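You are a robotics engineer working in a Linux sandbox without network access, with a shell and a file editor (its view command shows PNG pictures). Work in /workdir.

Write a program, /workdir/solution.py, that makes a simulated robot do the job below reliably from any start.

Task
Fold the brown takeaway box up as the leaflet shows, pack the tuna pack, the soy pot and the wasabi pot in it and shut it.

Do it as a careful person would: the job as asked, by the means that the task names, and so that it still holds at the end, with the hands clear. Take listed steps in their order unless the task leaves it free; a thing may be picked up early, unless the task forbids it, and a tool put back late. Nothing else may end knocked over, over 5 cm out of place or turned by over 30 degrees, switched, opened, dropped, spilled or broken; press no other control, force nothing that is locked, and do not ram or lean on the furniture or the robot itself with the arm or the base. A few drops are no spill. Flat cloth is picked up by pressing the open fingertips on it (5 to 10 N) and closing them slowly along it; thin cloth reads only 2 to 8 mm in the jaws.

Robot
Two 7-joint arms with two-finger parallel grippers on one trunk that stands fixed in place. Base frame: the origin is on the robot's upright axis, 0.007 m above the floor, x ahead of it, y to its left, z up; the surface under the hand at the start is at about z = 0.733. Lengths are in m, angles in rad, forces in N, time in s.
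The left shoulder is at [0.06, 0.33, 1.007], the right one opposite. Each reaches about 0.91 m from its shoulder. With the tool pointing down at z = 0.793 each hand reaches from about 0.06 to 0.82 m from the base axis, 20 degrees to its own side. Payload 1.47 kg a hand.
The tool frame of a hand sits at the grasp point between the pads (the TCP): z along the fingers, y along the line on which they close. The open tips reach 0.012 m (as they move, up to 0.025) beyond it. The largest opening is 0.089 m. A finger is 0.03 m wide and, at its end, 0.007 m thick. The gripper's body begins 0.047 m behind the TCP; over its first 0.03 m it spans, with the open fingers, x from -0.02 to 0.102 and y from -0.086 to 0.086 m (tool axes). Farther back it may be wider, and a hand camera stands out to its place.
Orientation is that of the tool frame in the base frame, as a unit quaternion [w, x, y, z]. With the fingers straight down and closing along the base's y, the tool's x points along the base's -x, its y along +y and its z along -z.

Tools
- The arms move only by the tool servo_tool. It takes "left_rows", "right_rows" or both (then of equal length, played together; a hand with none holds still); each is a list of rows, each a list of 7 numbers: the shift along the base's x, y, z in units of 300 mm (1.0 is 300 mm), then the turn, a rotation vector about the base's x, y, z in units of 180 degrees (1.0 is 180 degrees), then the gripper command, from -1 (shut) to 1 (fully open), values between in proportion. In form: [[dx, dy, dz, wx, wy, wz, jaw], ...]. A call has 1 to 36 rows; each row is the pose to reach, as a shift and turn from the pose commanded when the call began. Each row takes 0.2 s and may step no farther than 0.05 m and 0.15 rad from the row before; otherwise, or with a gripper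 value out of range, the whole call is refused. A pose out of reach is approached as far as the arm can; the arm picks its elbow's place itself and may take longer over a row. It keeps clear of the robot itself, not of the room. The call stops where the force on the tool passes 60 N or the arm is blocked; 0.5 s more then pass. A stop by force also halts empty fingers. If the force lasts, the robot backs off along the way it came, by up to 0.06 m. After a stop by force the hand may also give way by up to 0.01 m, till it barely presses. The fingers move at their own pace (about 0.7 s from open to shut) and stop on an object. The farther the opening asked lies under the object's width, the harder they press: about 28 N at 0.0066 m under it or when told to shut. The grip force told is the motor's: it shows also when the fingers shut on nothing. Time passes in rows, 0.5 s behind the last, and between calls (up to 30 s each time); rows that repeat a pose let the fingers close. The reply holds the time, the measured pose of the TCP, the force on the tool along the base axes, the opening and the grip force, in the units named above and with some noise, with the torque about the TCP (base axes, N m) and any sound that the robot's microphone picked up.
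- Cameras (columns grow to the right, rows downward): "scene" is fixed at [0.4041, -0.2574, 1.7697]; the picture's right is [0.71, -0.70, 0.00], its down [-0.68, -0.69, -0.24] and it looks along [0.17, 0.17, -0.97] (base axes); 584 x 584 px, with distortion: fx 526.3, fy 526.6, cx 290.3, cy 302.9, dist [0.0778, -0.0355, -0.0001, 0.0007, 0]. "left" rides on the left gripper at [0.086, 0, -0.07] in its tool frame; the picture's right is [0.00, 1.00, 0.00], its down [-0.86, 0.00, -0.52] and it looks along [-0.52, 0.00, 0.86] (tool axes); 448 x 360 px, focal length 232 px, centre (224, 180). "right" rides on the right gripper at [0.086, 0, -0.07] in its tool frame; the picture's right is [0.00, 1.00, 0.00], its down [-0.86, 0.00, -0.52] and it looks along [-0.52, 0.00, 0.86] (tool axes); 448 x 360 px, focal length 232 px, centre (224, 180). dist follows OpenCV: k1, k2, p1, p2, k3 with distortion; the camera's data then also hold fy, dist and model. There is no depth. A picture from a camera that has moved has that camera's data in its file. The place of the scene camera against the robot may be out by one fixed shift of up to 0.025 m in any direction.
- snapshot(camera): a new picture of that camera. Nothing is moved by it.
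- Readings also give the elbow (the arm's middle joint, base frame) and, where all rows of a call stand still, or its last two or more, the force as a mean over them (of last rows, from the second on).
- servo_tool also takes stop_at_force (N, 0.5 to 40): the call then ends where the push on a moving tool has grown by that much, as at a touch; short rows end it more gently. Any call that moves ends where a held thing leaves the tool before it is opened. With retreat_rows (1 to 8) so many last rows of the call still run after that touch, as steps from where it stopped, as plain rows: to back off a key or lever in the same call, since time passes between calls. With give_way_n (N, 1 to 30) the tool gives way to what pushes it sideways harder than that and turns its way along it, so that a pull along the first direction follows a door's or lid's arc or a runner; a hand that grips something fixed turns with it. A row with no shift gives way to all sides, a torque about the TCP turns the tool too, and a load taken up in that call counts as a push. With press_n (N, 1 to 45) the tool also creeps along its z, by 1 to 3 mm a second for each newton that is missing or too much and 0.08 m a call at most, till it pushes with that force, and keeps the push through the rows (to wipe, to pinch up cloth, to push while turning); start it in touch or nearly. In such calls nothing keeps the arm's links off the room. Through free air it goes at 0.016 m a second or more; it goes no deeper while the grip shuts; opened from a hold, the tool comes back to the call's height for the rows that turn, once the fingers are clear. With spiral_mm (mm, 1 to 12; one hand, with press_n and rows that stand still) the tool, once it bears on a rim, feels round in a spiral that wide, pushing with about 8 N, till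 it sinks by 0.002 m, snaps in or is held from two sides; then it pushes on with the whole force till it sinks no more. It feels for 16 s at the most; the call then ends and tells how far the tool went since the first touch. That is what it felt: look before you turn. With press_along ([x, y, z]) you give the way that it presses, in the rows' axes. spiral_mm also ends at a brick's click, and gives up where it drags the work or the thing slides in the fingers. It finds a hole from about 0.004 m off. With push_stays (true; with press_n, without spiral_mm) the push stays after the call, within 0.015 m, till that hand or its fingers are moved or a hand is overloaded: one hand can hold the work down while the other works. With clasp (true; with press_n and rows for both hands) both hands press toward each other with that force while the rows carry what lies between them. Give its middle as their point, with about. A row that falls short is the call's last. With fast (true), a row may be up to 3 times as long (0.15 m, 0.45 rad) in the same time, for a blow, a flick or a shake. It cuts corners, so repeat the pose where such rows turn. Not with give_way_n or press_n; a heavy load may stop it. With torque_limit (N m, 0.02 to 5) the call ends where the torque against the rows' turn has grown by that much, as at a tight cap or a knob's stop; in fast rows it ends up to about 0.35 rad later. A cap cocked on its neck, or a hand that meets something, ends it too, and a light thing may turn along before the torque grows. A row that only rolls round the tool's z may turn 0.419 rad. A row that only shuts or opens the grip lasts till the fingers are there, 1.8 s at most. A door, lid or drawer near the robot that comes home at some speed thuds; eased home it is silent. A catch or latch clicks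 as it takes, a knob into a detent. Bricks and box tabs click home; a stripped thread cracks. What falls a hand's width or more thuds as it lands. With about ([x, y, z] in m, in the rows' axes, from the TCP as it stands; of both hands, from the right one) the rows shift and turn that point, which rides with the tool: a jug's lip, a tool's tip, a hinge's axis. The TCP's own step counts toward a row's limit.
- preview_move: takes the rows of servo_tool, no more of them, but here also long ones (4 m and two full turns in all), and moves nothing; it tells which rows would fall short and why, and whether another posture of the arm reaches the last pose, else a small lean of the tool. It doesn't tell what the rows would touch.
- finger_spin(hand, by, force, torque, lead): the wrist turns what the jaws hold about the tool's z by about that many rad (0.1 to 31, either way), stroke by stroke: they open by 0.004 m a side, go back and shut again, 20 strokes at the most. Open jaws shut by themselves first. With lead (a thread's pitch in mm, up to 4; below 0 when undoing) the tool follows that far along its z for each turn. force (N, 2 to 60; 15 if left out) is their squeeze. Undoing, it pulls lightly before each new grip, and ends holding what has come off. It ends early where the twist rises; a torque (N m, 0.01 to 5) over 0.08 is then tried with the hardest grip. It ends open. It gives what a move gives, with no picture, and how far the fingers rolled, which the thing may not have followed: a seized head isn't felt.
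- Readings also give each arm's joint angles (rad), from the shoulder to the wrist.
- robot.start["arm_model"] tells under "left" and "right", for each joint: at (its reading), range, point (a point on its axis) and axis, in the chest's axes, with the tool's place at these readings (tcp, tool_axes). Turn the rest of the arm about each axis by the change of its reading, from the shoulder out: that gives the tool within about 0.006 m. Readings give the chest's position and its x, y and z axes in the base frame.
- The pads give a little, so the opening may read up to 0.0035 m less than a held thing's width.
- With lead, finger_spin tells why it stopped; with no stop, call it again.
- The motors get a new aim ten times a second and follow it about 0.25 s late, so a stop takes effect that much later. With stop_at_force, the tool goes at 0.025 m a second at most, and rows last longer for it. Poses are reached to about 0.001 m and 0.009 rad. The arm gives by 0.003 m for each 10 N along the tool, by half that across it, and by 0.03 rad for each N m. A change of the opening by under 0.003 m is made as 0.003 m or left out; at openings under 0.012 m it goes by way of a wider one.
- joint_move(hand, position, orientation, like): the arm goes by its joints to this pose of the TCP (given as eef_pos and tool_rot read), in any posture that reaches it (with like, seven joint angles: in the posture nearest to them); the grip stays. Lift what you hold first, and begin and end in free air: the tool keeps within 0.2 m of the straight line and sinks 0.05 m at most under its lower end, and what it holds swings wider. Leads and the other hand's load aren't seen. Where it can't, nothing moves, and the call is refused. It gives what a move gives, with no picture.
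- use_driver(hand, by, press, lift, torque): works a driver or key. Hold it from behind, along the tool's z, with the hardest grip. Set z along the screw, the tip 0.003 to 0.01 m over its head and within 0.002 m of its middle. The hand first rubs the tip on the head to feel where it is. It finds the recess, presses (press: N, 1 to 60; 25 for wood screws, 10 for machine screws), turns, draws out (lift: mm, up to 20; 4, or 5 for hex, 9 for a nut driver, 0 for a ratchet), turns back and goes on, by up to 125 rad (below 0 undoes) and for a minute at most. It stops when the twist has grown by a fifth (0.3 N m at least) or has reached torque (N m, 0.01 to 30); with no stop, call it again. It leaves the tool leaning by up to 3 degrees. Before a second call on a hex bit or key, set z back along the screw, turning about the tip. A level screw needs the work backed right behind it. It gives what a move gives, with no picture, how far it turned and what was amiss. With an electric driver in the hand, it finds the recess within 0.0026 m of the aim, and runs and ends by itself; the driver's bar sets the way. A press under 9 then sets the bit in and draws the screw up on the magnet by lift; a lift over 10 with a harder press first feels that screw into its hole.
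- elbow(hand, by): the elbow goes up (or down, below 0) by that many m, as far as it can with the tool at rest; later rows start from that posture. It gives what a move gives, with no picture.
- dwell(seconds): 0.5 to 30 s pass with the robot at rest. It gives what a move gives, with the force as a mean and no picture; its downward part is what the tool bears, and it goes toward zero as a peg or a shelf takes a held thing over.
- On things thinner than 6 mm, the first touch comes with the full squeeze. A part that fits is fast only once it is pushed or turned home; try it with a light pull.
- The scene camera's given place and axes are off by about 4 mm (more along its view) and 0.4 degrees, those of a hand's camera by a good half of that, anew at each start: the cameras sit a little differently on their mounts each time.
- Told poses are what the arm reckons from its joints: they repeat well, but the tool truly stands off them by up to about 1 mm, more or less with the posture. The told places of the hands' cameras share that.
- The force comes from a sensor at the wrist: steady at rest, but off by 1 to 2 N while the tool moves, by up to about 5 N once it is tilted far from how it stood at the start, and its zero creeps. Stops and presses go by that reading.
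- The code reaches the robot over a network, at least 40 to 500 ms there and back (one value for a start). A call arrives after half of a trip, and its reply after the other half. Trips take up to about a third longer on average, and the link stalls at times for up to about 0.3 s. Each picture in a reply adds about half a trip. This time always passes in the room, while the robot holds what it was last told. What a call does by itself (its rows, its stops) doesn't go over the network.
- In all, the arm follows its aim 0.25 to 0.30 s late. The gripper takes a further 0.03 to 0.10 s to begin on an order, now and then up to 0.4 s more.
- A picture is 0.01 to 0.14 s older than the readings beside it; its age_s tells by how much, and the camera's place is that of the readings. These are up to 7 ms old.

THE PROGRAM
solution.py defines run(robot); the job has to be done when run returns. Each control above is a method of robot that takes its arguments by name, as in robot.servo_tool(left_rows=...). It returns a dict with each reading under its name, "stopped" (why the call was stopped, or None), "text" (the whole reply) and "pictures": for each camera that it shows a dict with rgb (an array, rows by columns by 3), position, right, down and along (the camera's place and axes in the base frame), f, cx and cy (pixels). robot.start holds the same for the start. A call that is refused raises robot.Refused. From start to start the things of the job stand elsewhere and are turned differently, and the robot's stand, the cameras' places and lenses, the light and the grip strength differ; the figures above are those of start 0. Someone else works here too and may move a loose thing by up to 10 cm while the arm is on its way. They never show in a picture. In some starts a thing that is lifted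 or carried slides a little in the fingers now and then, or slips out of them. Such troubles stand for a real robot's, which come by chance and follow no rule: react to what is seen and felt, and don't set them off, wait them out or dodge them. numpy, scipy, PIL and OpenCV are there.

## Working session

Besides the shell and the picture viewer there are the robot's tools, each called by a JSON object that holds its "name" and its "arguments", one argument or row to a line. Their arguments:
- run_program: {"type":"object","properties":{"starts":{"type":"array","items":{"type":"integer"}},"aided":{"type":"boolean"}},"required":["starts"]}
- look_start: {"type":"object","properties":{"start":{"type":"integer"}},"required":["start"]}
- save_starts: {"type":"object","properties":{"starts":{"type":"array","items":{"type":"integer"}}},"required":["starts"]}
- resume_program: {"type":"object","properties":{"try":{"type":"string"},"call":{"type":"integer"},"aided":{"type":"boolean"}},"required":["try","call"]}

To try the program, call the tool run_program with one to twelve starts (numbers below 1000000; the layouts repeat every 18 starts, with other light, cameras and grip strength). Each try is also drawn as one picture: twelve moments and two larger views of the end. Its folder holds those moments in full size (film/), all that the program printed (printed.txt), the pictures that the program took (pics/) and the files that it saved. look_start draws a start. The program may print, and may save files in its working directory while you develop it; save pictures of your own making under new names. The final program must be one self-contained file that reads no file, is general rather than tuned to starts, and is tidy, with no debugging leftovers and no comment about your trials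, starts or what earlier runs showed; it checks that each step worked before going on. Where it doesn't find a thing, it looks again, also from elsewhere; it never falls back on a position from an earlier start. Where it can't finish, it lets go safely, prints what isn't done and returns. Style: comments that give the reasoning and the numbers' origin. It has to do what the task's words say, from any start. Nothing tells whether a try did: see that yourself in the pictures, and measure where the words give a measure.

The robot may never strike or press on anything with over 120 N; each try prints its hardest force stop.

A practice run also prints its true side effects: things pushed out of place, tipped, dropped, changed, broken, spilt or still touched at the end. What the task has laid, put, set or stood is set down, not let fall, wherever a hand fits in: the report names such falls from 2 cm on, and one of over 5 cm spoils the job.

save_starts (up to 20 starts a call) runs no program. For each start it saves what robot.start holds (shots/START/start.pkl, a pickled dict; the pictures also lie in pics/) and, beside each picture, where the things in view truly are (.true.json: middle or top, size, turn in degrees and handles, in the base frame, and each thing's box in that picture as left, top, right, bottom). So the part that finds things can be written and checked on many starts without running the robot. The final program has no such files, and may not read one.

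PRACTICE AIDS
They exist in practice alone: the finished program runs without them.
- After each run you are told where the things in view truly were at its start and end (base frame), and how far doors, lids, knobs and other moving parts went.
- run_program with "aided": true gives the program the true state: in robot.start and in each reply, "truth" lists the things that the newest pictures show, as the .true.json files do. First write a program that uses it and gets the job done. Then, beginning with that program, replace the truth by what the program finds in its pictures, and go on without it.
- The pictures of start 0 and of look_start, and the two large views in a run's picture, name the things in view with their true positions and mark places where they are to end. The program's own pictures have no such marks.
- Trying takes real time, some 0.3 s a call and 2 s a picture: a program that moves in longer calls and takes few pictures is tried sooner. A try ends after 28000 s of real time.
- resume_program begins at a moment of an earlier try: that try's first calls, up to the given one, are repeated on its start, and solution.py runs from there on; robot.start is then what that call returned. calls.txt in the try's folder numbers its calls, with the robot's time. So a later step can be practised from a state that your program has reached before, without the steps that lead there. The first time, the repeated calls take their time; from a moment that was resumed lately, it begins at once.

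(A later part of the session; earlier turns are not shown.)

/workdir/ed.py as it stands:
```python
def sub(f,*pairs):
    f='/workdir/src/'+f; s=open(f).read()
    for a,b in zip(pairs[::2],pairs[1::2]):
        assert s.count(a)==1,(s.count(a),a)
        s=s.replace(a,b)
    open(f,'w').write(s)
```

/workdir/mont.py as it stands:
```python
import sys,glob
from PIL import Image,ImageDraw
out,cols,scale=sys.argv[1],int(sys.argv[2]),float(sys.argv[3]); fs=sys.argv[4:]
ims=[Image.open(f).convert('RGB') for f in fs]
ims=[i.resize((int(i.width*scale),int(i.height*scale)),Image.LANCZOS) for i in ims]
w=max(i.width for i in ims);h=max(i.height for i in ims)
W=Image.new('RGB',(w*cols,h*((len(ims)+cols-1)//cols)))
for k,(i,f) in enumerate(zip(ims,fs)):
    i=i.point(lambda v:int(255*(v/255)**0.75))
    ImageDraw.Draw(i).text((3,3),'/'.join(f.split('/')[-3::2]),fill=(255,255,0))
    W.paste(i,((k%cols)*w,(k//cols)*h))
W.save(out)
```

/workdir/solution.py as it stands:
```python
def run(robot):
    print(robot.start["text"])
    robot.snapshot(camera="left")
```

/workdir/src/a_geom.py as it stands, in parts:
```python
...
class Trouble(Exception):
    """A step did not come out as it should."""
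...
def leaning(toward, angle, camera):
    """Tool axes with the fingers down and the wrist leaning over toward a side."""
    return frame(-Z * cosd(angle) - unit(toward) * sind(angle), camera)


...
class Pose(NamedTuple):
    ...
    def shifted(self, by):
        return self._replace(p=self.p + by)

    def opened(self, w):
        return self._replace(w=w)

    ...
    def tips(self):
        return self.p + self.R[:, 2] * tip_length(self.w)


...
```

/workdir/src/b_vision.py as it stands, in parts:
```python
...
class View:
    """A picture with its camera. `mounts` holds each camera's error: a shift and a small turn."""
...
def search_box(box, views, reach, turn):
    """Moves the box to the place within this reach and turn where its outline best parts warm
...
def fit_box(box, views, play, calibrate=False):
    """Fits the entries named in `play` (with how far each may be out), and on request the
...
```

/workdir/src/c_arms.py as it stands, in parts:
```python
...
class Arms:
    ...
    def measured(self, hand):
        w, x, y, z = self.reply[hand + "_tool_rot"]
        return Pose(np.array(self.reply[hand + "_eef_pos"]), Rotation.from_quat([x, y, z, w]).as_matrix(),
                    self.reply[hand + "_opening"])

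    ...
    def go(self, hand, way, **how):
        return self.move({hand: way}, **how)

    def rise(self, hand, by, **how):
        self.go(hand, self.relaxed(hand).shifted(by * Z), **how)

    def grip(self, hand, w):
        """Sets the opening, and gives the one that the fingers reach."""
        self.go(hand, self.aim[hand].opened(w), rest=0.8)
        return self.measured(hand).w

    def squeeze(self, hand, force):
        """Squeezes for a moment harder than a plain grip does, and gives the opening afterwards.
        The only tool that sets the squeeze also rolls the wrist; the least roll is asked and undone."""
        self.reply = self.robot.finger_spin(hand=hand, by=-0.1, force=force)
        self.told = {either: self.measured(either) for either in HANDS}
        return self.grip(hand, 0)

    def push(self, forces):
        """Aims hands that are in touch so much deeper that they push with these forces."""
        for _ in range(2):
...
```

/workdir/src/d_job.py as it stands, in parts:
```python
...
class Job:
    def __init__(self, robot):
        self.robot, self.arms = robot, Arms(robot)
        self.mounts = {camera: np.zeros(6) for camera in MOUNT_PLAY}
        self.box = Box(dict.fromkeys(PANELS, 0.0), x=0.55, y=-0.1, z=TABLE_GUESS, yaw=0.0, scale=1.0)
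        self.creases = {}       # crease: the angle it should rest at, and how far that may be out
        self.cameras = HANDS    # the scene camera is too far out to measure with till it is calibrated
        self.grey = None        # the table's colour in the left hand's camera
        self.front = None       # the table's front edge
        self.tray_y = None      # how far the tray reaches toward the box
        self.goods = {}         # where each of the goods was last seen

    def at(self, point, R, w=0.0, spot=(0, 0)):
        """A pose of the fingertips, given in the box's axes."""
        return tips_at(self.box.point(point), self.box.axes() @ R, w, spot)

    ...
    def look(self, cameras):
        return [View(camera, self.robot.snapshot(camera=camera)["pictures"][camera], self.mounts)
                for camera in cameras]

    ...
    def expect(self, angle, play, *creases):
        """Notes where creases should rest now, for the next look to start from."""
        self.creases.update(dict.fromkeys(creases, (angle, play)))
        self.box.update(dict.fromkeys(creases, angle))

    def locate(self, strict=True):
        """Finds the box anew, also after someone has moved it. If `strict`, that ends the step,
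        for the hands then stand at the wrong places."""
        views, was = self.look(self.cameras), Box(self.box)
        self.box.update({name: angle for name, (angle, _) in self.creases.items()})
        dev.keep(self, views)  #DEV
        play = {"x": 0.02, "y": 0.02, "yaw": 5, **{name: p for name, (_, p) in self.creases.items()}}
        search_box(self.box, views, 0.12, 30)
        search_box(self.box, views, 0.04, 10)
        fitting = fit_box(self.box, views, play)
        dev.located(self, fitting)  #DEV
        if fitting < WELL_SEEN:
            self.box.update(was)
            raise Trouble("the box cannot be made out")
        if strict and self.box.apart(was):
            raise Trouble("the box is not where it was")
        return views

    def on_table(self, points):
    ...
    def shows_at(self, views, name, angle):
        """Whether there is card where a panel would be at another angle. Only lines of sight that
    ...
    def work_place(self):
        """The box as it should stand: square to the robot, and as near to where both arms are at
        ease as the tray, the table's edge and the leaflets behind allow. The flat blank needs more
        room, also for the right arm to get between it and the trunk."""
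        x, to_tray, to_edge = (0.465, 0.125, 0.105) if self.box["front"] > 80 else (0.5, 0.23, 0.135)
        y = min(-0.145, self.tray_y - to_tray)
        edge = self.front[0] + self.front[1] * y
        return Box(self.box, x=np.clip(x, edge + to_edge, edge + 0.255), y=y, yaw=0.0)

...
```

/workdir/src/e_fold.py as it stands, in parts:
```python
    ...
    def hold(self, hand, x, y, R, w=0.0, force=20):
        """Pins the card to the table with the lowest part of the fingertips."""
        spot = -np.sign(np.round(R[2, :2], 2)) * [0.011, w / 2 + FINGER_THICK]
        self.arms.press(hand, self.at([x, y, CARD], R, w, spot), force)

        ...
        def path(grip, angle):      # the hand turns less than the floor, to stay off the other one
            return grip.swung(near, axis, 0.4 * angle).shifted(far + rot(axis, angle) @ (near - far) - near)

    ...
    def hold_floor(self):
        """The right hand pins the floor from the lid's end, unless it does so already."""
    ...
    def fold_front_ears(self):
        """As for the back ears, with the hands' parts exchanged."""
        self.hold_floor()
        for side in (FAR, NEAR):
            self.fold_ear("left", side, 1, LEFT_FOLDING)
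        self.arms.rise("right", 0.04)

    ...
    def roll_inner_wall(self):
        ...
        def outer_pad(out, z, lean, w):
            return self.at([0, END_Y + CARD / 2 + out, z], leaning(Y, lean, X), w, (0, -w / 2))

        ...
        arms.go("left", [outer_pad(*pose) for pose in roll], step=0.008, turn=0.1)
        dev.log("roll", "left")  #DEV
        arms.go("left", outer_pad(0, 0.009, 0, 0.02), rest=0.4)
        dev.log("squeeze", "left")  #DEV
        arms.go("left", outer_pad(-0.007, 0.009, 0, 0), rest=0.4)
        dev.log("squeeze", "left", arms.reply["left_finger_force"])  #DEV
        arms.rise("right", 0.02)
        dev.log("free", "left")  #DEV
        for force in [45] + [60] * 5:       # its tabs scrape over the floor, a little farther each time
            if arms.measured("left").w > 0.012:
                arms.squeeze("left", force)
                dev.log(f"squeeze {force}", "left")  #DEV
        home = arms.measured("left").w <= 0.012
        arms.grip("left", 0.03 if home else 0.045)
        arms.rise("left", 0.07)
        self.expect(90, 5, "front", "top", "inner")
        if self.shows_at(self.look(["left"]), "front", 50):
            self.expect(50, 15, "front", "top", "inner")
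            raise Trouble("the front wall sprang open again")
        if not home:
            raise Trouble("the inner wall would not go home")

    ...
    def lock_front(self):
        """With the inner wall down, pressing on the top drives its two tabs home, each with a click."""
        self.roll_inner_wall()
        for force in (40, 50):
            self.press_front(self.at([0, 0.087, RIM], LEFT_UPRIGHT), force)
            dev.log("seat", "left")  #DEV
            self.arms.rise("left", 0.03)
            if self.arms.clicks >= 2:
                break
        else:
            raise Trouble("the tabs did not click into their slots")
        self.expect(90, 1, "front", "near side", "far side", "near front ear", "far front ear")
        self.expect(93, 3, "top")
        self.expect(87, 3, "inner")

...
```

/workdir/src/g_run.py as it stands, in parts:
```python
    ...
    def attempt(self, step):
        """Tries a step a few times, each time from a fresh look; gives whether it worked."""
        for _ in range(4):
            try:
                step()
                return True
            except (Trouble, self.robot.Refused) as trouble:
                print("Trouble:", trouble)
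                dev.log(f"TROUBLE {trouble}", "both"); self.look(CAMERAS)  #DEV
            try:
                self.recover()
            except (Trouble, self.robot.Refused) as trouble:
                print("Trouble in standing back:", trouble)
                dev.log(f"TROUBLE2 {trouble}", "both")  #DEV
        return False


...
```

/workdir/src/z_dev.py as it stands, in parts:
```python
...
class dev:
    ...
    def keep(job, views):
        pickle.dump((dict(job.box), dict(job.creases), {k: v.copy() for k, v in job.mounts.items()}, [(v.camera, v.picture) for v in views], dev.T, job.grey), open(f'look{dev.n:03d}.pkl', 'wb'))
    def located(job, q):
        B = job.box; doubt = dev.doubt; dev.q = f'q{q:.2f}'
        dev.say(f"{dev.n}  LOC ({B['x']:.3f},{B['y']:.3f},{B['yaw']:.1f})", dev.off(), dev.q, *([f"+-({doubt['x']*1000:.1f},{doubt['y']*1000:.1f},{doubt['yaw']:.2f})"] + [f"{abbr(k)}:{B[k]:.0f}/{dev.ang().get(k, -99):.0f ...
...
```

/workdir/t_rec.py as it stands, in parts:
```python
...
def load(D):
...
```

```bash
cd /workdir && cat > t_front.py <<'EOF'
exec(open('t_rec.py').read().split("def load")[0])
def V(D,n,mounts):
    cam=n.split('_')[1]; j=D+n+'.json'
    if not os.path.exists(j): j=D+'000_'+cam+'.json'
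    c=json.load(open(j)); c={k:(np.array(v) if isinstance(v,list) else v) for k,v in c.items()}; c['rgb']=np.array(Image.open(D+n+'.png').convert('RGB'))
    return View(cam,c,mounts)
def state(f):
    n,d,a,T=pickle.load(open(f,'rb')); job=Job.__new__(Job); job.box=Box(d.pop('box')); job.__dict__.update(d); return job
def trial(job,vs,tag):
    job.look=lambda c:vs; was=Box(job.box); s=tag
    for a in (90,50,20):
        job.box.update(was); job.expect(a,15,'front'); job.expect(max(a,50),15,'top','inner')
        play = {"x": 0.02, "y": 0.02, "yaw": 5, **{name: p for name, (_, p) in job.creases.items()}}
        search_box(job.box,vs,0.12,30); search_box(job.box,vs,0.04,10); q=fit_box(job.box,vs,play); b=job.box
        s+=f" | {a}: q{q:.2f} ({b['x']:.3f},{b['y']:.3f},{b['yaw']:.1f}) f{b['front']:.0f} t{b['top']:.0f} i{b['inner']:.0f}"
    job.box.update(was); print(s)
job=state('runs/098_start4051/state_lock_front.pkl'); D='runs/097_start4051/pics/'
for k in (287,295,304,313):
    trial(job,[V(D,f'{k+i}_{c}',job.mounts) for i,c in enumerate(CAMERAS)],str(k))
for d in sorted(glob.glob('runs/09[2-6]_*')+glob.glob('runs/083_*')):
    if not os.path.exists(d+'/state_refold_back_ears.pkl'): continue
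    job=state(d+'/state_refold_back_ears.pkl'); n=pickle.load(open(d+'/state_refold_back_ears.pkl','rb'))[0]
    f=f'{d}/look{n:03d}.pkl'
    if os.path.exists(f):
        L=pickle.load(open(f,'rb')); trial(job,[View(c,p,job.mounts) for c,p in L[3]],d[5:])
EOF
python3 t_front.py; python3 mont.py v/f4051.png 3 0.8 runs/097_start4051/pics/{287_left,288_right,289_scene,295_left,296_right,297_scene}.png
```

```text
287 | 90: q0.74 (0.488,-0.206,0.1) f99 t90 i90 | 50: q0.65 (0.487,-0.206,0.2) f36 t64 i66 | 20: q0.87 (0.488,-0.206,0.1) f23 t38 i42
295 | 90: q0.64 (0.465,-0.144,0.2) f98 t90 i90 | 50: q0.59 (0.465,-0.144,0.1) f64 t50 i56 | 20: q0.69 (0.466,-0.144,-0.1) f23 t45 i52
304 | 90: q0.35 (0.468,-0.103,0.3) f90 t88 i90 | 50: q0.67 (0.468,-0.145,-0.3) f18 t59 i26 | 20: q0.67 (0.468,-0.145,-0.3) f17 t59 i26
313 | 90: q0.73 (0.466,-0.144,-0.1) f101 t90 i90 | 50: q0.68 (0.466,-0.144,-0.1) f66 t62 i53 | 20: q0.80 (0.466,-0.144,-0.1) f21 t47 i51
083_start4001 | 90: q0.48 (0.465,-0.143,-0.3) f90 t90 i90 | 50: q0.38 (0.465,-0.143,-0.2) f56 t52 i52 | 20: q0.37 (0.465,-0.143,-0.2) f19 t45 i46
083_start4002 | 90: q0.70 (0.464,-0.144,0.0) f90 t90 i90 | 50: q0.64 (0.464,-0.144,0.0) f80 t65 i47 | 20: q0.61 (0.464,-0.143,0.0) f20 t51 i51
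083_start4003 | 90: q0.71 (0.465,-0.156,0.1) f90 t90 i90 | 50: q0.60 (0.465,-0.156,0.2) f42 t51 i50 | 20: q0.59 (0.465,-0.156,0.2) f18 t46 i45
083_start4004 | 90: q0.62 (0.520,-0.143,-0.0) f90 t90 i90 | 50: q0.53 (0.519,-0.143,0.0) f51 t51 i51 | 20: q0.52 (0.519,-0.143,0.0) f20 t50 i50
083_start4005 | 90: q0.64 (0.464,-0.143,0.3) f92 t90 i90 | 50: q0.59 (0.464,-0.143,0.4) f50 t50 i52 | 20: q0.59 (0.464,-0.142,0.4) f24 t50 i49
083_start4006 | 90: q0.67 (0.464,-0.143,-0.0) f90 t90 i90 | 50: q0.56 (0.465,-0.143,-0.0) f43 t42 i51 | 20: q0.55 (0.465,-0.143,-0.0) f40 t44 i42
```

View /workdir/v/f4051.png

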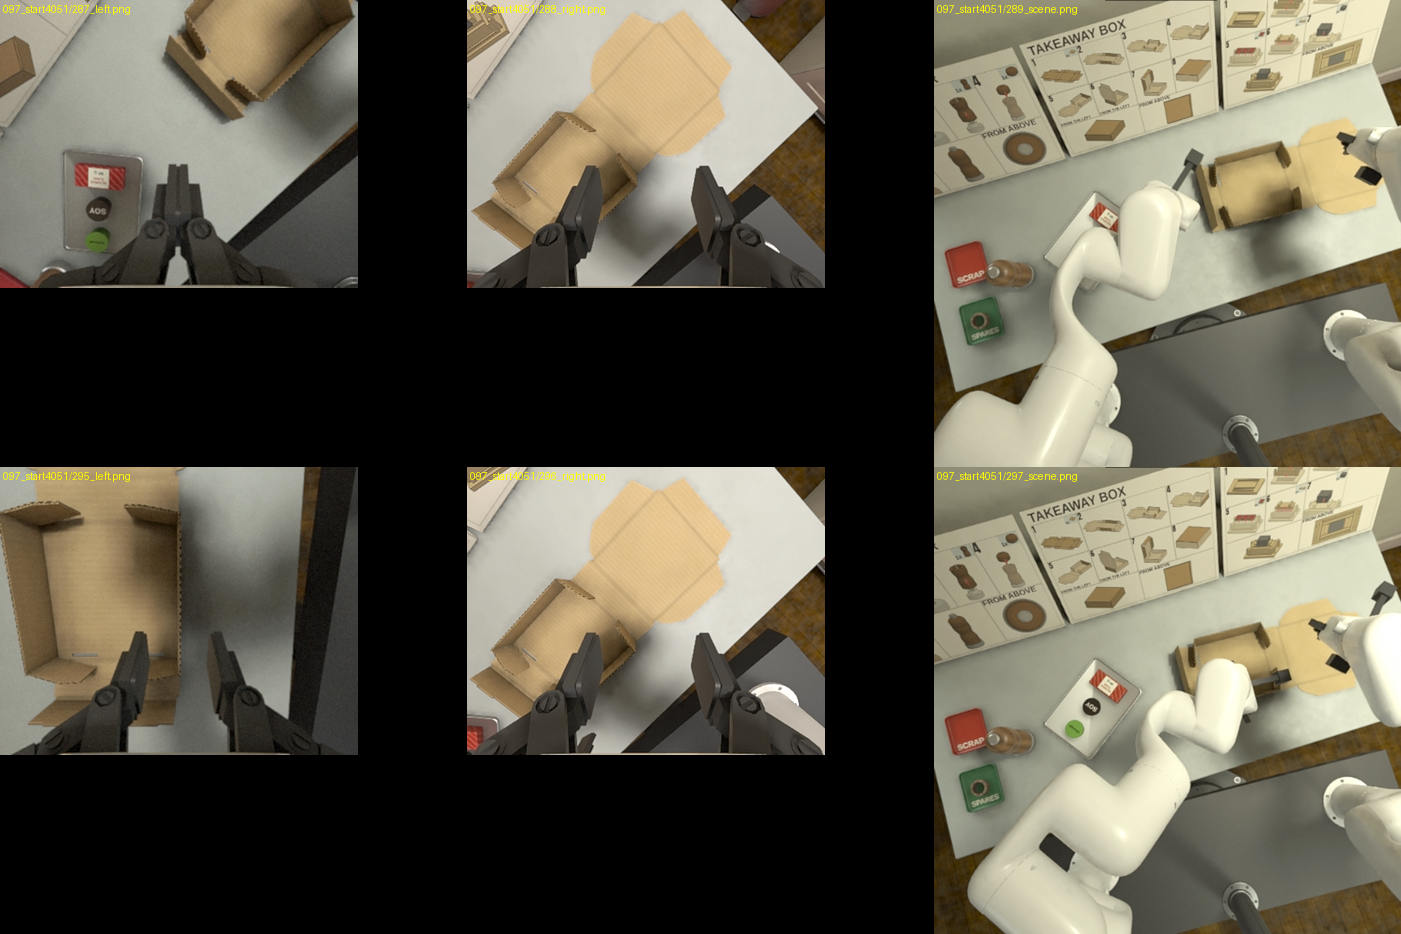

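```bash
cd /workdir && cat > /tmp/e1.py <<'EOF'
from ed import sub
sub('c_arms.py', '''        """Squeezes for a moment harder than a plain grip does, and gives the opening afterwards.
        The only tool that sets the squeeze also rolls the wrist; the least roll is asked and undone."""
        self.reply = self.robot.finger_spin(hand=hand, by=-0.1, force=force)
        self.told = {either: self.measured(either) for either in HANDS}
        return self.grip(hand, 0)
''', '''        """Squeezes for a moment harder than a plain grip does, and gives the opening afterwards.
        The only tool that sets the squeeze also rolls the wrist and opens till the jaws are free.
        Both are undone, unless something springy has followed the jaws out of their hold."""
        self.reply = self.robot.finger_spin(hand=hand, by=-0.1, force=force)
        self.told = {either: self.measured(either) for either in HANDS}
        w = self.told[hand].w
        return self.grip(hand, w if w > 0.07 else 0)
''')
sub('d_job.py', '''        self.cameras = HANDS    #''', '''        self.sprung = []        # other shapes that the box may have sprung back to
        self.cameras = HANDS    #''',
'''        views, was = self.look(self.cameras), Box(self.box)
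        self.box.update({name: angle for name, (angle, _) in self.creases.items()})
        dev.keep(self, views)  #DEV
        play = {"x": 0.02, "y": 0.02, "yaw": 5, **{name: p for name, (_, p) in self.creases.items()}}
        search_box(self.box, views, 0.12, 30)
        search_box(self.box, views, 0.04, 10)
        fitting = fit_box(self.box, views, play)
        dev.located(self, fitting)  #DEV
        if fitting < WELL_SEEN:
            self.box.update(was)
            raise Trouble("the box cannot be made out")
        if strict''', '''        views, was = self.look(self.cameras), Box(self.box)
        expected = Box(was, **{name: angle for name, (angle, _) in self.creases.items()})
        dev.keep(self, views)  #DEV
        play = {"x": 0.02, "y": 0.02, "yaw": 5, **{name: p for name, (_, p) in self.creases.items()}}
        boxes, fitting = [expected] + [Box(expected, **shape) for shape in self.sprung], []
        for box in boxes:
            search_box(box, views, 0.12, 30)
            search_box(box, views, 0.04, 10)
            fitting.append(fit_box(box, views, play))
        if self.sprung or max(fitting) < WELL_SEEN: dev.say("   fits", np.round(fitting, 2))  #DEV
        if max(fitting) < WELL_SEEN:
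            raise Trouble("the box cannot be made out")
        self.box.update(boxes[np.argmax(fitting)])
        dev.located(self, max(fitting))  #DEV
        if strict''',
'''        x, to_tray, to_edge = (0.465, 0.125, 0.105) if self.box["front"] > 80 else (0.5, 0.23, 0.135)
''', '''        locked = self.box["front"] > 80 and not self.sprung
        x, to_tray, to_edge = (0.465, 0.125, 0.105) if locked else (0.5, 0.23, 0.135)
''')
sub('e_fold.py', '''        self.hold_floor()
        arms.go("left", [outer_pad(0.1''', '''        self.hold_floor()
        self.expect(90, 15, "front", "top", "inner")
        self.sprung = [{"front": angle, "top": 50, "inner": 50} for angle in (50, 20)]
        arms.go("left", [outer_pad(0.1''',
'''        for force in [45] + [60] * 5:       # its tabs scrape over the floor, a little farther each time
            if arms.measured("left").w > 0.012:
                arms.squeeze("left", force)
                dev.log(f"squeeze {force}", "left")  #DEV
        home = arms.measured("left").w <= 0.012
        arms.grip("left", 0.03 if home else 0.045)
        arms.rise("left", 0.07)
        self.expect(90, 5, "front", "top", "inner")
        if self.shows_at(self.look(["left"]), "front", 50):
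            self.expect(50, 15, "front", "top", "inner")
            raise Trouble("the front wall sprang open again")
''', '''        w = arms.measured("left").w
        for force in [45] + [60] * 5:       # its tabs scrape over the floor, a little farther each time
            if 0.012 < w < 0.06 and arms.force("left")[2] < 20:     # else it is home, or has got out
                w = arms.squeeze("left", force)
                dev.log(f"squeeze {force}", "left")  #DEV
        home = 0.007 < w <= 0.012           # three layers of card
        arms.grip("left", 0.03 if home else max(w, 0.045))
        arms.rise("left", 0.07)
        self.locate(strict=False)
        if self.box["front"] < 75:
            raise Trouble("the front wall sprang open again")
''', '''        self.expect(90, 1, "front", "near side",''', '''        self.sprung = []
        self.expect(90, 1, "front", "near side",''')
sub('g_run.py', 'for _ in range(4):\n            try:\n                step()', 'for _ in range(6):\n            try:\n                step()')
EOF
PYTHONPATH=. python3 /tmp/e1.py && ./mk bring_box_near 098 lock_front && cat >> solution.py <<'EOF'
_roll = Job.roll_inner_wall
def first(self):
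    Job.roll_inner_wall = _roll
    arms = self.arms
    arms.aim = {h: arms.measured(h) for h in HANDS}; arms.told = dict(arms.aim)
    arms.aim["left"] = self.at([0, END_Y + CARD / 2 - 0.007, 0.009], leaning(Y, 0, X), 0)
    dev.n = 226
    self.expect(90, 15, "front", "top", "inner")
    self.sprung = [{"front": angle, "top": 50, "inner": 50} for angle in (50, 20)]
    w = arms.grip("left", arms.told["left"].w)
    dev.log("wide", "left")
    arms.grip("left", max(w, 0.045))
    arms.rise("left", 0.07)
    self.locate(strict=False)
    dev.say("front", self.box["front"])
    raise Trouble("sprang")
Job.roll_inner_wall = first
EOF
```

```text
/workdir/runs/098_start4051 call 215
```

{"name": "resume_program", "arguments": {
  "try": "097_start4051",
  "call": 226,
  "aided": true
}}

```text
start 4051: the program ran to its end; ended at 516 s after 45 calls; force stops 0; side effects: none; picture: runs/102_start4051/film.png
truly, at the start (base frame, m): brown takeaway box middle [0.523, -0.13, 0.746], turned 177.0 degrees; tuna pack middle [0.501, 0.191, 0.758], turned 39.0 degrees; brown takeaway box inside top [0.523, -0.132, 0.747], turned 177.0 degrees; soy pot middle [0.457, 0.244, 0.759], turned 39.0 degrees; wasabi pot middle [0.412, 0.3, 0.759], turned 39.0 degrees; grinder nut middle [0.415, 0.442, 0.911], turned -87.0 degrees; grinder head middle [0.415, 0.442, 0.88], turned -87.0 degrees; grinder barrel middle [0.415, 0.442, 0.816], turned -87.0 degrees; order tray middle [0.457, 0.244, 0.748], turned 39.0 degrees; brown takeaway box right side middle [0.411, -0.125, 0.746], turned to 0.0 degrees (shut 90.0, open 0.0); brown takeaway box back wall middle [0.518, -0.247, 0.746], turned to 0.0 degrees (shut 90.0, open 0.0); brown takeaway box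 right back ear middle [0.406, -0.241, 0.746], turned to 0.1 degrees (shut 90.0, open 0.0); grinder foot middle [0.415, 0.442, 0.828], turned -87.0 degrees; brown takeaway box left side middle [0.636, -0.135, 0.746], turned to 0.0 degrees (shut 90.0, open 0.0); brown takeaway box left back ear middle [0.63, -0.252, 0.746], turned to 0.1 degrees (shut 90.0, open 0.0); brown takeaway box lid middle [0.512, -0.359, 0.746], turned to -0.0 degrees (shut 90.0, open 0.0)
truly, at the end (base frame, m): brown takeaway box middle [0.491, -0.172, 0.746], turned -176.0 degrees; tuna pack middle [0.501, 0.191, 0.758], turned 39.0 degrees; brown takeaway box inside top [0.491, -0.173, 0.748], turned -176.0 degrees; soy pot middle [0.457, 0.244, 0.759], turned 39.0 degrees; wasabi pot middle [0.412, 0.3, 0.759], turned 39.0 degrees; brown takeaway box wall top middle [0.485, -0.083, 0.797], turned to 91.2 degrees (shut 90.0, open 0.0); brown takeaway box left back ear middle [0.556, -0.261, 0.772], turned to 79.6 degrees (shut 90.0, open 0.0); brown takeaway box right back ear middle [0.439, -0.268, 0.772], turned to 80.5 degrees (shut 90.0, open 0.0); brown takeaway box inner wall middle [0.485, -0.087, 0.772], turned to 88.0 degrees (shut 90.0, open 0.0); brown takeaway box front wall middle [0.485, -0.08, 0.772], turned to 89.4 degrees (shut 90.0, open 0.0); brown takeaway box back wall middle [0.499, -0.289, 0.746], turned to 0.0 degrees (shut 90.0, open 0.0); brown takeaway box left front ear middle [0.542, -0.079, 0.772], turned to 89.6 degrees (shut 90.0, open 0.0); brown takeaway box left side middle [0.578, -0.166, 0.772], turned to 89.4 degrees (shut 90.0, open 0.0); brown takeaway box right side middle [0.404, -0.177, 0.772], turned to 89.4 degrees (shut 90.0, open 0.0);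 brown takeaway box lid middle [0.506, -0.4, 0.746], turned to -0.0 degrees (shut 90.0, open 0.0); brown takeaway box left lid wing middle [0.608, -0.397, 0.746], turned to 1.3 degrees (shut 90.0, open 0.0)
truly, parts that move: brown takeaway box right side turns from 90 (shut) to 0 (open) degrees: 0 at the start, 0 to 89.4 on the way, 89.4 at the end; brown takeaway box back wall turns from 90 (shut) to 0 (open) degrees: 0 at the start, 0 to 0 on the way, 0 at the end; brown takeaway box right back ear turns from 90 (shut) to 0 (open) degrees: 0.1 at the start, 0.1 to 80.9 on the way, 80.5 at the end; brown takeaway box left side turns from 90 (shut) to 0 (open) degrees: 0 at the start, 0 to 89.4 on the way, 89.4 at the end; brown takeaway box left back ear turns from 90 (shut) to 0 (open) degrees: 0.1 at the start, 0.1 to 79.9 on the way, 79.6 at the end; brown takeaway box lid turns from 90 (shut) to 0 (open) degrees: -0 at the start, -0 to -0 on the way, -0 at the end; brown takeaway box inner wall turns from 90 (shut) to 0 (open) degrees: 73.6 at the start, 42.7 to 109.5 on the way, 88 at the end; brown takeaway box front wall turns from 90 (shut) to 0 (open) degrees: 88.8 at the start, 44 to 90.6 on the way, 89.4 at the end
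Trouble: sprang
The box is folded, packed and shut.
```

```bash
cd /workdir && cut -c1-230 runs/102_start4051/log.txt
```

```text
== lock_front call 215 t 447.6 box(-1.3,-0.6,-0.3,0.6) fbe=79 ffe=85 fs=87 fro=52 inn=10 nbe=80 nfe=87 ns=90 top=46
227 wide L e(-0,-0,0) F(0.3,0.5,0.6) w78.8 box(4.9,-25.5,-0.3,4.6) fbe=80 ffe=83 fs=86 fro=44 inn=43 nbe=81 nfe=87 ns=89 top=47
   fits [0.31 0.64 0.64]
232  LOC (0.492,-0.170,3.5) box(-1.9,-0.3,-0.3,0.5) q0.64 +-(0.3,0.3,0.08) ns:91/89 fs:87/86 fro:42/44
front 42.18493511562765
232 TROUBLE sprang L e(-1,-0,-0) F(0.5,0.5,0.3) w78.8 R e(0,0,0) F(-0.3,-0.1,-0.2) w60.1 box(-1.9,-0.3,-0.3,0.5) nfe=86
   fits [0.65 0.77 0.83]
243  LOC (0.491,-0.169,3.6) box(-1.2,-1.0,-0.3,0.4) q0.83 +-(0.2,0.2,0.06) ns:90/89 fs:87/86 fro:44/44
   fits [0.52 0.71 0.7 ]
252  LOC (0.491,-0.169,3.5) box(-1.4,-0.8,-0.3,0.5) q0.71 +-(0.2,0.5,0.08) ns:91/89 fs:87/86 fro:43/44
254 roll L e(1,-1,4) F(1.6,2.0,4.3) w28.8 box(-1.4,-0.8,-0.3,0.5) ffe=90 fro=89 inn=96 nfe=90 top=56
255 squeeze L e(-0,-1,1) F(1.2,1.5,1.6) w20.9 box(-1.4,-0.8,-0.3,0.5) fs=88 top=69
256 squeeze L e(-1,-1,1) F(1.1,-1.2,2.4) w15.3 box(-1.4,-0.8,-0.3,0.5) inn=100 top=72 22.0
   ! 257 ['stopped in row 1 (right hand): the held thing left the tool; the commanded pose is now the measured one']
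258 free L e(-0,-0,1) F(-2.1,2.3,3.5) w13.6 box(-1.4,-0.8,-0.3,0.5) inn=104 top=70
   ! 259 ['fingers rolled: -0.105', 'strokes: 1']
260 squeeze 45 L e(-0,-0,0) F(0.4,0.5,0.4) w9.2 box(-0.5,-2.8,-0.3,0.5) inn=110
   fits [0.5  0.44 0.31]
265  LOC (0.493,-0.171,3.8) box(-1.8,0.3,-0.3,0.2) q0.50 +-(0.4,0.5,0.11) ns:90/88 fs:89/88 fro:89/90
   ! 269 ['heard: click, click']
270 seat L e(6,-7,26) F(0.2,0.7,33.9) w0.0 box(-3.7,1.5,-0.3,0.2) fs=89 fro=90 inn=88 top=91
== bring_box_near call 271 t 516.4 box(-3.7,1.5,-0.3,0.2) fbe=80 ffe=90 fs=89 fro=89 inn=88 nbe=80 nfe=90 ns=89 top=91
```

```bash
cd /workdir && ./mk bring_box_near 098 lock_front && cat >> solution.py <<'EOF'
_roll = Job.roll_inner_wall
def first(self):
    Job.roll_inner_wall = _roll
    arms = self.arms
    arms.aim = {h: arms.measured(h) for h in HANDS}; arms.told = dict(arms.aim)
    dev.n = 242
    self.expect(90, 15, "front", "top", "inner")
    self.sprung = [{"front": angle, "top": 50, "inner": 50} for angle in (50, 20)]
    raise Trouble("met nothing")
Job.roll_inner_wall = first
EOF
```

```text
/workdir/runs/098_start4051 call 215
```

{"name": "resume_program", "arguments": {
  "try": "097_start4051",
  "call": 242,
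  "aided": true
}}

```text
start 4051: the program ran to its end; ended at 798 s after 197 calls; force stops 0; side effects: none; picture: runs/103_start4051/film.png
truly, at the start (base frame, m): brown takeaway box middle [0.523, -0.13, 0.746], turned 177.0 degrees; tuna pack middle [0.501, 0.191, 0.758], turned 39.0 degrees; brown takeaway box inside top [0.523, -0.132, 0.747], turned 177.0 degrees; soy pot middle [0.457, 0.244, 0.759], turned 39.0 degrees; wasabi pot middle [0.412, 0.3, 0.759], turned 39.0 degrees; grinder nut middle [0.415, 0.442, 0.911], turned -87.0 degrees; grinder head middle [0.415, 0.442, 0.88], turned -87.0 degrees; grinder barrel middle [0.415, 0.442, 0.816], turned -87.0 degrees; order tray middle [0.457, 0.244, 0.748], turned 39.0 degrees; brown takeaway box right side middle [0.411, -0.125, 0.746], turned to 0.0 degrees (shut 90.0, open 0.0); brown takeaway box back wall middle [0.518, -0.247, 0.746], turned to 0.0 degrees (shut 90.0, open 0.0); brown takeaway box right back ear middle [0.406, -0.241, 0.746], turned to 0.1 degrees (shut 90.0, open 0.0); grinder foot middle [0.415, 0.442, 0.828], turned -87.0 degrees; brown takeaway box left side middle [0.636, -0.135, 0.746], turned to 0.0 degrees (shut 90.0, open 0.0); brown takeaway box left back ear middle [0.63, -0.252, 0.746], turned to 0.1 degrees (shut 90.0, open 0.0); brown takeaway box lid middle [0.512, -0.359, 0.746], turned to -0.0 degrees (shut 90.0, open 0.0)
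truly, at the end (base frame, m): brown takeaway box middle [0.477, -0.16, 0.746], turned -179.0 degrees; tuna pack middle [0.501, 0.191, 0.758], turned 39.0 degrees; brown takeaway box inside top [0.477, -0.161, 0.748], turned -179.0 degrees; soy pot middle [0.457, 0.244, 0.759], turned 39.0 degrees; wasabi pot middle [0.412, 0.3, 0.759], turned 39.0 degrees; brown takeaway box inner wall middle [0.474, -0.036, 0.79], turned to 63.2 degrees (shut 90.0, open 0.0); brown takeaway box right back ear middle [0.418, -0.261, 0.772], turned to 65.5 degrees (shut 90.0, open 0.0); brown takeaway box wall top middle [0.473, -0.02, 0.769], turned to 48.4 degrees (shut 90.0, open 0.0); brown takeaway box left back ear middle [0.541, -0.259, 0.773], turned to 64.7 degrees (shut 90.0, open 0.0); brown takeaway box back wall middle [0.479, -0.277, 0.746], turned to -0.3 degrees (shut 90.0, open 0.0); brown takeaway box right front ear middle [0.416, -0.068, 0.772], turned to 81.2 degrees (shut 90.0, open 0.0); brown takeaway box lid middle [0.482, -0.389, 0.746], turned to 0.2 degrees (shut 90.0, open 0.0); brown takeaway box right lid wing middle [0.38, -0.395, 0.746], turned to 1.1 degrees (shut 90.0, open 0.0); brown takeaway box front wall middle [0.474, -0.044, 0.756], turned to 22.7 degrees (shut 90.0, open 0.0); brown takeaway box left front ear middle [0.534, -0.065, 0.773], turned to 79.9 degrees (shut 90.0, open 0.0); brown takeaway box right side middle [0.39, -0.162, 0.772], turned to 88.9 degrees (shut 90.0, open 0.0)
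truly, parts that move: brown takeaway box right side turns from 90 (shut) to 0 (open) degrees: 0 at the start, 0 to 89.9 on the way, 88.9 at the end; brown takeaway box back wall turns from 90 (shut) to 0 (open) degrees: 0 at the start, -2.2 to 0.3 on the way, -0.3 at the end; brown takeaway box right back ear turns from 90 (shut) to 0 (open) degrees: 0.1 at the start, 0.1 to 80.9 on the way, 65.5 at the end; brown takeaway box left side turns from 90 (shut) to 0 (open) degrees: 0 at the start, 0 to 89.2 on the way, 86.5 at the end; brown takeaway box left back ear turns from 90 (shut) to 0 (open) degrees: 0.1 at the start, 0.1 to 79.9 on the way, 64.7 at the end; brown takeaway box lid turns from 90 (shut) to 0 (open) degrees: -0 at the start, -1 to 0.3 on the way, 0.2 at the end; brown takeaway box inner wall turns from 90 (shut) to 0 (open) degrees: 73.6 at the start, 14.9 to 116.6 on the way, 63.2 at the end; brown takeaway box front wall turns from 90 (shut) to 0 (open) degrees: 88.8 at the start, 0.1 to 90.5 on the way, 22.7 at the end
Trouble: met nothing
Trouble: the front wall sprang open again
Trouble: the front wall sprang open again
Trouble: the front wall sprang open again
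Trouble: the front wall sprang open again
Trouble: the left hand met nothing where it was to touch down
Not done: raising and locking the front wall; folding the back wall, the wings and the flap; packing the tuna pack; packing the soy pot; packing the wasabi pot; shutting the lid
```

```bash
cd /workdir && cut -c1-230 runs/103_start4051/log.txt; grep -n joint_move runs/097_start4047/calls.txt
```

```text
== lock_front call 215 t 499.2 box(-1.3,-0.6,-0.3,0.6) fbe=79 ffe=85 fs=87 fro=52 inn=10 nbe=80 nfe=87 ns=90 top=46
242 TROUBLE met nothing L e(0,0,0) F(0.5,1.0,1.2) w0.0 R e(0,0,0) F(-0.4,-0.1,-0.6) w60.1 box(-1.3,-0.6,-0.3,0.6) fbe=79 ffe=85 fs=87 fro=52 inn=10 nbe=80 nfe=87 ns=90 top=46
   fits [0.74 0.81 0.86]
253  LOC (0.488,-0.206,0.1) box(-0.8,-0.5,-0.3,-0.1) q0.86 +-(0.2,0.2,0.06) ns:87/85 fs:83/83 fro:23/22
   fits [0.63 0.54 0.68]
261  LOC (0.480,-0.144,-0.1) box(-1.4,-1.1,-0.3,0.1) q0.68 +-(0.2,0.2,0.06) ns:89/89 fs:84/83 fbe:74/79
   fits [0.36 0.64 0.66]
270  LOC (0.481,-0.145,-0.3) box(-2.4,-0.1,-0.3,0.3) q0.66 +-(0.2,0.3,0.08) ns:90/89 fs:85/83 fro:17/18
272 roll L e(1,-6,8) F(1.6,-3.1,10.0) w32.8 box(-2.4,-0.1,-0.3,0.3) ffe=89 fro=88 inn=72 nfe=89 ns=88 top=76
273 squeeze L e(1,-9,11) F(0.5,-6.5,12.4) w33.6 box(-2.4,-0.1,-0.3,0.3) top=78
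274 squeeze L e(1,-12,12) F(3.0,-10.9,10.5) w33.6 box(-2.4,-0.1,-0.3,0.3) inn=70 top=79 11.4
   ! 275 ['stopped in row 1 (right hand): the held thing left the tool; the commanded pose is now the measured one']
276 free L e(1,-4,10) F(-4.1,-3.4,16.1) w33.6 box(-3.5,6.9,4.7,-0.7,tilt 3) bac=-2 fs=89 inn=68 top=84
   ! 277 ['fingers rolled: 0.0', 'strokes: 0', 'stopped: the grip shut on nothing']
278 squeeze 45 L e(-0,-2,6) F(-3.4,0.2,13.3) w33.6 box(-5.5,18.9,-0.3,-0.7) bac=-0 inn=58 top=86
   ! 279 ['fingers rolled: 0.0', 'strokes: 0', 'stopped: the grip shut on nothing']
280 squeeze 60 L e(0,-2,5) F(-2.1,-1.2,9.3) w33.6 box(-5.6,21.9,-0.3,-0.7) inn=57 top=83
   ! 281 ['fingers rolled: -0.105', 'strokes: 1']
282 squeeze 60 L e(-0,2,-2) F(0.0,-0.8,1.7) w0.0 box(-5.7,39.9,-0.3,1.3) fbe=73 inn=62 nbe=77 ns=90 top=87
   fits [0.46 0.51 0.44]
287  LOC (0.478,-0.080,0.6) box(-2.2,1.4,-0.3,0.4) q0.51 +-(0.2,0.4,0.08) ns:89/89 fs:93/87 fro:46/49
287 TROUBLE the front wall sprang open again L e(0,3,-2) F(0.4,0.4,0.5) w45.2 R e(-0,1,1) F(0.3,0.4,0.5) w59.6 box(-2.2,1.4,-0.3,0.4) fbe=52 ffe=85 fro=49 inn=38 nbe=56 nfe=86 top=47
   fits [0.63 0.77 0.83]
298  LOC (0.477,-0.078,1.0) box(-1.1,-1.2,-0.3,0.0) q0.83 +-(0.2,0.3,0.06) ns:90/88 fs:85/85 fro:50/49
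   fits [0.67 0.72 0.76]
306  LOC (0.480,-0.144,0.8) box(-0.8,-1.1,-0.3,0.2) q0.76 +-(0.2,0.2,0.05) ns:90/89 fs:84/85 fro:44/46
   fits [0.52 0.67 0.67]
315  LOC (0.482,-0.144,0.6) box(-2.7,-0.7,-0.3,0.4) q0.67 +-(0.2,0.5,0.09) ns:91/89 fs:87/85 fro:45/46
317 roll L e(1,-4,13) F(-3.9,3.9,19.0) w32.8 box(-2.7,-0.7,-0.3,0.4) fbe=64 ffe=92 fs=84 fro=90 inn=97 nbe=65 nfe=90 top=42
318 squeeze L e(2,-2,9) F(0.0,2.5,13.2) w24.4 box(-2.7,-0.7,-0.3,0.4) ffe=90 fs=86 fro=89 inn=106 top=50
319 squeeze L e(2,2,2) F(0.3,5.2,5.8) w9.2 box(-2.7,-0.7,-0.3,0.4) fs=88 inn=117 top=63 17.9
   ! 320 ['stopped in row 1 (right hand): the held thing left the tool; the commanded pose is now the measured one']
321 free L e(1,1,2) F(-1.8,1.7,4.4) w9.2 box(-2.7,-1.7,-0.3,0.4) 
   fits [0.43 0.5  0.5 ]
326  LOC (0.482,-0.143,0.6) box(-2.4,0.2,-0.3,0.4) q0.50 +-(0.3,0.5,0.09) ns:90/88 fs:88/87 fro:49/51
326 TROUBLE the front wall sprang open again L e(1,1,0) F(0.2,0.5,0.3) w30.4 R e(-1,-0,0) F(0.1,-0.5,-0.3) w60.1 box(-2.4,0.2,-0.3,0.4) ffe=85 fro=51 inn=66 nfe=86 top=48
   fits [0.72 0.8  0.79]
337  LOC (0.482,-0.142,0.8) box(-1.8,-0.9,-0.3,0.2) q0.80 +-(0.2,0.3,0.06) ns:89/88 fs:88/87 fro:51/51
   fits [0.54 0.7  0.66]
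346  LOC (0.482,-0.142,0.7) box(-2.2,-0.5,-0.3,0.3) q0.70 +-(0.2,0.5,0.08) ns:90/88 fs:88/87 fro:50/51
348 roll L e(0,-2,3) F(0.8,0.6,4.2) w29.3 box(-2.2,-0.5,-0.3,0.3) ffe=90 fro=89 inn=96 nfe=90 ns=88 top=56
   ! 349 ['stopped in row 3 (left hand): the held thing left the tool; the commanded pose is now the measured one']
350 squeeze L e(-0,-0,0) F(-0.9,1.1,0.5) w20.9 box(-2.2,-0.5,-0.3,0.3) inn=102 top=63
351 squeeze L e(0,2,0) F(-1.7,4.3,1.3) w9.2 box(-2.2,-0.5,-0.3,0.3) inn=113 top=67 21.0
   ! 352 ['stopped in row 1 (right hand): the held thing left the tool; the commanded pose is now the measured one']
353 free L e(-0,-0,0) F(0.9,0.4,0.3) w9.2 box(-3.2,-2.5,-0.3,0.3) 
   fits [0.36 0.47 0.46]
358  LOC (0.483,-0.144,0.1) box(-2.0,-0.9,-0.3,-0.1) q0.47 +-(0.3,0.4,0.09) ns:89/88 fs:88/87 fro:51/52
358 TROUBLE the front wall sprang open again L e(0,1,0) F(0.3,0.6,0.0) w30.4 R e(-0,0,0) F(-0.1,-0.6,-0.3) w60.1 box(-2.0,-0.9,-0.3,-0.1) ffe=85 fro=52 inn=66 nfe=86 top=47
   fits [0.71 0.79 0.61]
369  LOC (0.482,-0.144,0.4) box(-1.4,-1.1,-0.3,-0.4) q0.79 +-(0.2,0.2,0.07) ns:89/88 fs:87/87
   fits [0.53 0.68 0.67]
378  LOC (0.483,-0.144,0.3) box(-1.5,-0.7,-0.3,-0.3) q0.68 +-(0.2,0.5,0.08) ns:90/88 fs:88/87 fro:50/51
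380 roll L e(1,-2,4) F(0.8,0.2,3.4) w29.3 box(-1.5,-0.7,-0.3,-0.3) ffe=90 fro=89 inn=96 nfe=90 top=56
381 squeeze L e(0,-0,1) F(1.2,0.6,1.9) w20.4 box(-1.5,-0.7,-0.3,-0.3) inn=103 top=62
382 squeeze L e(-0,2,0) F(-0.7,4.4,2.1) w9.2 box(-1.5,-0.7,-0.3,-0.3) inn=113 top=66 21.1
   ! 383 ['stopped in row 1 (right hand): the held thing left the tool; the commanded pose is now the measured one']
384 free L e(-0,0,0) F(0.4,0.3,0.6) w9.2 box(-2.5,-2.7,-0.3,-0.3) 
   fits [0.37 0.48 0.48]
389  LOC (0.483,-0.146,0.1) box(-2.5,-0.9,-0.3,-0.1) q0.48 +-(0.3,0.4,0.09) ns:90/88 fs:88/87 fro:51/52
389 TROUBLE the front wall sprang open again L e(0,0,1) F(0.2,0.3,0.6) w30.4 R e(0,-0,-0) F(-0.4,-0.2,0.0) w60.1 box(-2.5,-0.9,-0.3,-0.1) ffe=85 fro=52 inn=66 nfe=86 top=47
   fits [0.71 0.8  0.61]
400  LOC (0.483,-0.146,0.3) box(-1.8,-1.1,-0.3,-0.3) q0.80 +-(0.2,0.2,0.07) ns:89/88 fs:87/87
   fits [0.53 0.69 0.68]
409  LOC (0.483,-0.147,0.2) box(-2.2,-0.5,-0.3,-0.2) q0.69 +-(0.2,0.5,0.08) ns:90/88 fs:88/87 fro:50/51
411 roll L e(0,-1,3) F(0.5,2.1,5.6) w29.3 box(-2.2,-0.5,-0.3,-0.2) ffe=90 fro=89 inn=96 nfe=90 top=56
412 squeeze L e(-0,0,2) F(0.1,2.6,3.5) w20.4 box(-2.2,-0.5,-0.3,-0.2) inn=104 top=61
413 squeeze L e(-0,2,1) F(2.1,4.4,1.9) w9.2 box(-2.2,-0.5,-0.3,-0.2) inn=114 top=66 21.9
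   ! 414 ['stopped in row 1 (right hand): the held thing left the tool; the commanded pose is now the measured one']
415 free L e(0,1,1) F(0.2,0.4,0.6) w9.2 box(-2.2,-1.5,-0.3,-0.2) 
   fits [0.45 0.43 0.44]
420  LOC (0.484,-0.116,0.4) box(-3.1,-29.2,-0.3,-0.4) q0.45 +-(0.3,0.5,0.09) ns:89/88 fs:89/87 fro:90/52
425 seat L e(-0,1,1) F(0.6,1.7,1.4) w0.0 box(-1.1,-53.9,-0.3,0.6) ffe=80 fro=7 inn=70 nfe=81 ns=90 top=64
428 TROUBLE the left hand met nothing where it was to touch down L e(-1,-1,-0) F(0.1,0.4,0.3) w0.0 R e(1,0,-1) F(0.2,0.1,-0.1) w60.1 box(-1.1,-53.9,-0.3,0.6) fro=23 inn=63 top=48
   fits [0.7  0.75 0.85]
439  LOC (0.478,-0.159,1.3) box(-1.3,-0.9,-0.3,-0.3) q0.85 +-(0.2,0.2,0.06) ns:90/89 fs:87/86
== failed call 439 t 797.3 box(-1.3,-0.9,-0.3,-0.3) fbe=65 ffe=80 fs=86 fro=23 inn=63 nbe=66 nfe=81 ns=89 top=48
1:1 4.2 s joint_move
2:2 8.0 s joint_move
109:109 194.4 s joint_move
110:110 196.2 s joint_move
346:346 671.7 s joint_move
398:398 764.9 s joint_move
```

```bash
cd /workdir && sed -n 350,356p runs/103_start4051/calls.txt; ./mk bring_box_near 098 lock_front && cat >> solution.py <<'EOF'
def first(self):
    arms = self.arms
    arms.aim = {h: arms.measured(h) for h in HANDS}; arms.told = dict(arms.aim)
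    arms.aim["left"] = arms.aim["left"].opened(0)
    dev.n = 353
    self.box.update(x=0.482, y=-0.142, yaw=0.7)
    self.expect(90, 15, "front", "top", "inner")
    self.sprung = [{"front": angle, "top": 50, "inner": 50} for angle in (50, 20)]
    def show(tag):
        a = dev.ang(); dev.log(tag, "left", f"top {a['top']} inner {a['inner']} tipz {(arms.measured('left').tips()[2]-self.box['z'])*1000:.1f}")
    show("start")
    p = arms.aim["left"]
    for d in (0.005, 0.01, 0.015, 0.02, 0.025):
        arms.go("left", p.shifted(-d * Z), step=0.003, rest=0.6); show(f"down {d}")
    arms.go("left", p.shifted(-0.006 * Z), step=0.003, rest=0.4); show("up")
    arms.grip("left", 0.03); show("open")
    arms.rise("left", 0.07); show("risen")
    self.locate(strict=False)
Job.lock_front = first; first.__name__ = "lock_front"
EOF
```

```text
350 671.9 s servo_tool
351 673.1 s servo_tool
352 674.1 s servo_tool
353 675.3 s servo_tool
354 677.2 s servo_tool
355 678.2 s servo_tool
356 678.4 s snapshot
/workdir/runs/098_start4051 call 215
```

{"name": "resume_program", "arguments": {
  "try": "103_start4051",
  "call": 353,
  "aided": true
}}

```text
start 4051: the program ran to its end; ended at 690 s after 11 calls; force stops 0; side effects: none; picture: runs/104_start4051/film.png
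truly, at the start (base frame, m): brown takeaway box middle [0.523, -0.13, 0.746], turned 177.0 degrees; tuna pack middle [0.501, 0.191, 0.758], turned 39.0 degrees; brown takeaway box inside top [0.523, -0.132, 0.747], turned 177.0 degrees; soy pot middle [0.457, 0.244, 0.759], turned 39.0 degrees; wasabi pot middle [0.412, 0.3, 0.759], turned 39.0 degrees; grinder nut middle [0.415, 0.442, 0.911], turned -87.0 degrees; grinder head middle [0.415, 0.442, 0.88], turned -87.0 degrees; grinder barrel middle [0.415, 0.442, 0.816], turned -87.0 degrees; order tray middle [0.457, 0.244, 0.748], turned 39.0 degrees; brown takeaway box right side middle [0.411, -0.125, 0.746], turned to 0.0 degrees (shut 90.0, open 0.0); brown takeaway box back wall middle [0.518, -0.247, 0.746], turned to 0.0 degrees (shut 90.0, open 0.0); brown takeaway box right back ear middle [0.406, -0.241, 0.746], turned to 0.1 degrees (shut 90.0, open 0.0); grinder foot middle [0.415, 0.442, 0.828], turned -87.0 degrees; brown takeaway box left side middle [0.636, -0.135, 0.746], turned to 0.0 degrees (shut 90.0, open 0.0); brown takeaway box left back ear middle [0.63, -0.252, 0.746], turned to 0.1 degrees (shut 90.0, open 0.0); brown takeaway box lid middle [0.512, -0.359, 0.746], turned to -0.0 degrees (shut 90.0, open 0.0)
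truly, at the end (base frame, m): brown takeaway box middle [0.478, -0.144, 0.746], turned -179.0 degrees; tuna pack middle [0.501, 0.191, 0.758], turned 39.0 degrees; brown takeaway box inside top [0.478, -0.146, 0.748], turned -179.0 degrees; soy pot middle [0.457, 0.244, 0.759], turned 39.0 degrees; wasabi pot middle [0.412, 0.3, 0.759], turned 39.0 degrees; brown takeaway box wall top middle [0.476, -0.056, 0.798], turned to 72.9 degrees (shut 90.0, open 0.0); brown takeaway box inner wall middle [0.477, -0.06, 0.774], turned to 106.0 degrees (shut 90.0, open 0.0); brown takeaway box front wall middle [0.476, -0.053, 0.772], turned to 89.7 degrees (shut 90.0, open 0.0); brown takeaway box left back ear middle [0.54, -0.244, 0.772], turned to 64.4 degrees (shut 90.0, open 0.0); brown takeaway box back wall middle [0.479, -0.262, 0.746], turned to 0.0 degrees (shut 90.0, open 0.0); brown takeaway box left front ear middle [0.534, -0.055, 0.772], turned to 89.6 degrees (shut 90.0, open 0.0); brown takeaway box right back ear middle [0.418, -0.245, 0.772], turned to 65.1 degrees (shut 90.0, open 0.0); brown takeaway box left side middle [0.565, -0.143, 0.772], turned to 88.5 degrees (shut 90.0, open 0.0); brown takeaway box right side middle [0.391, -0.146, 0.772], turned to 88.5 degrees (shut 90.0, open 0.0); brown takeaway box lid middle [0.481, -0.374, 0.746], turned to -0.0 degrees (shut 90.0, open 0.0); brown takeaway box left lid wing middle [0.583, -0.376, 0.746], turned to 1.1 degrees (shut 90.0, open 0.0)
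truly, parts that move: brown takeaway box right side turns from 90 (shut) to 0 (open) degrees: 0 at the start, 0 to 89.5 on the way, 88.5 at the end; brown takeaway box back wall turns from 90 (shut) to 0 (open) degrees: 0 at the start, -2.2 to 0 on the way, 0 at the end; brown takeaway box right back ear turns from 90 (shut) to 0 (open) degrees: 0.1 at the start, 0.1 to 80.3 on the way, 65.1 at the end; brown takeaway box left side turns from 90 (shut) to 0 (open) degrees: 0 at the start, 0 to 89.2 on the way, 88.5 at the end; brown takeaway box left back ear turns from 90 (shut) to 0 (open) degrees: 0.1 at the start, 0.1 to 79.3 on the way, 64.4 at the end; brown takeaway box lid turns from 90 (shut) to 0 (open) degrees: -0 at the start, -1 to 0.1 on the way, -0 at the end; brown takeaway box inner wall turns from 90 (shut) to 0 (open) degrees: 33.9 at the start, 33.8 to 116.6 on the way, 106 at the end; brown takeaway box wall top turns from 90 (shut) to 0 (open) degrees: 46.6 at the start, 41.5 to 87.2 on the way, 72.9 at the end
The box is folded, packed and shut.
```

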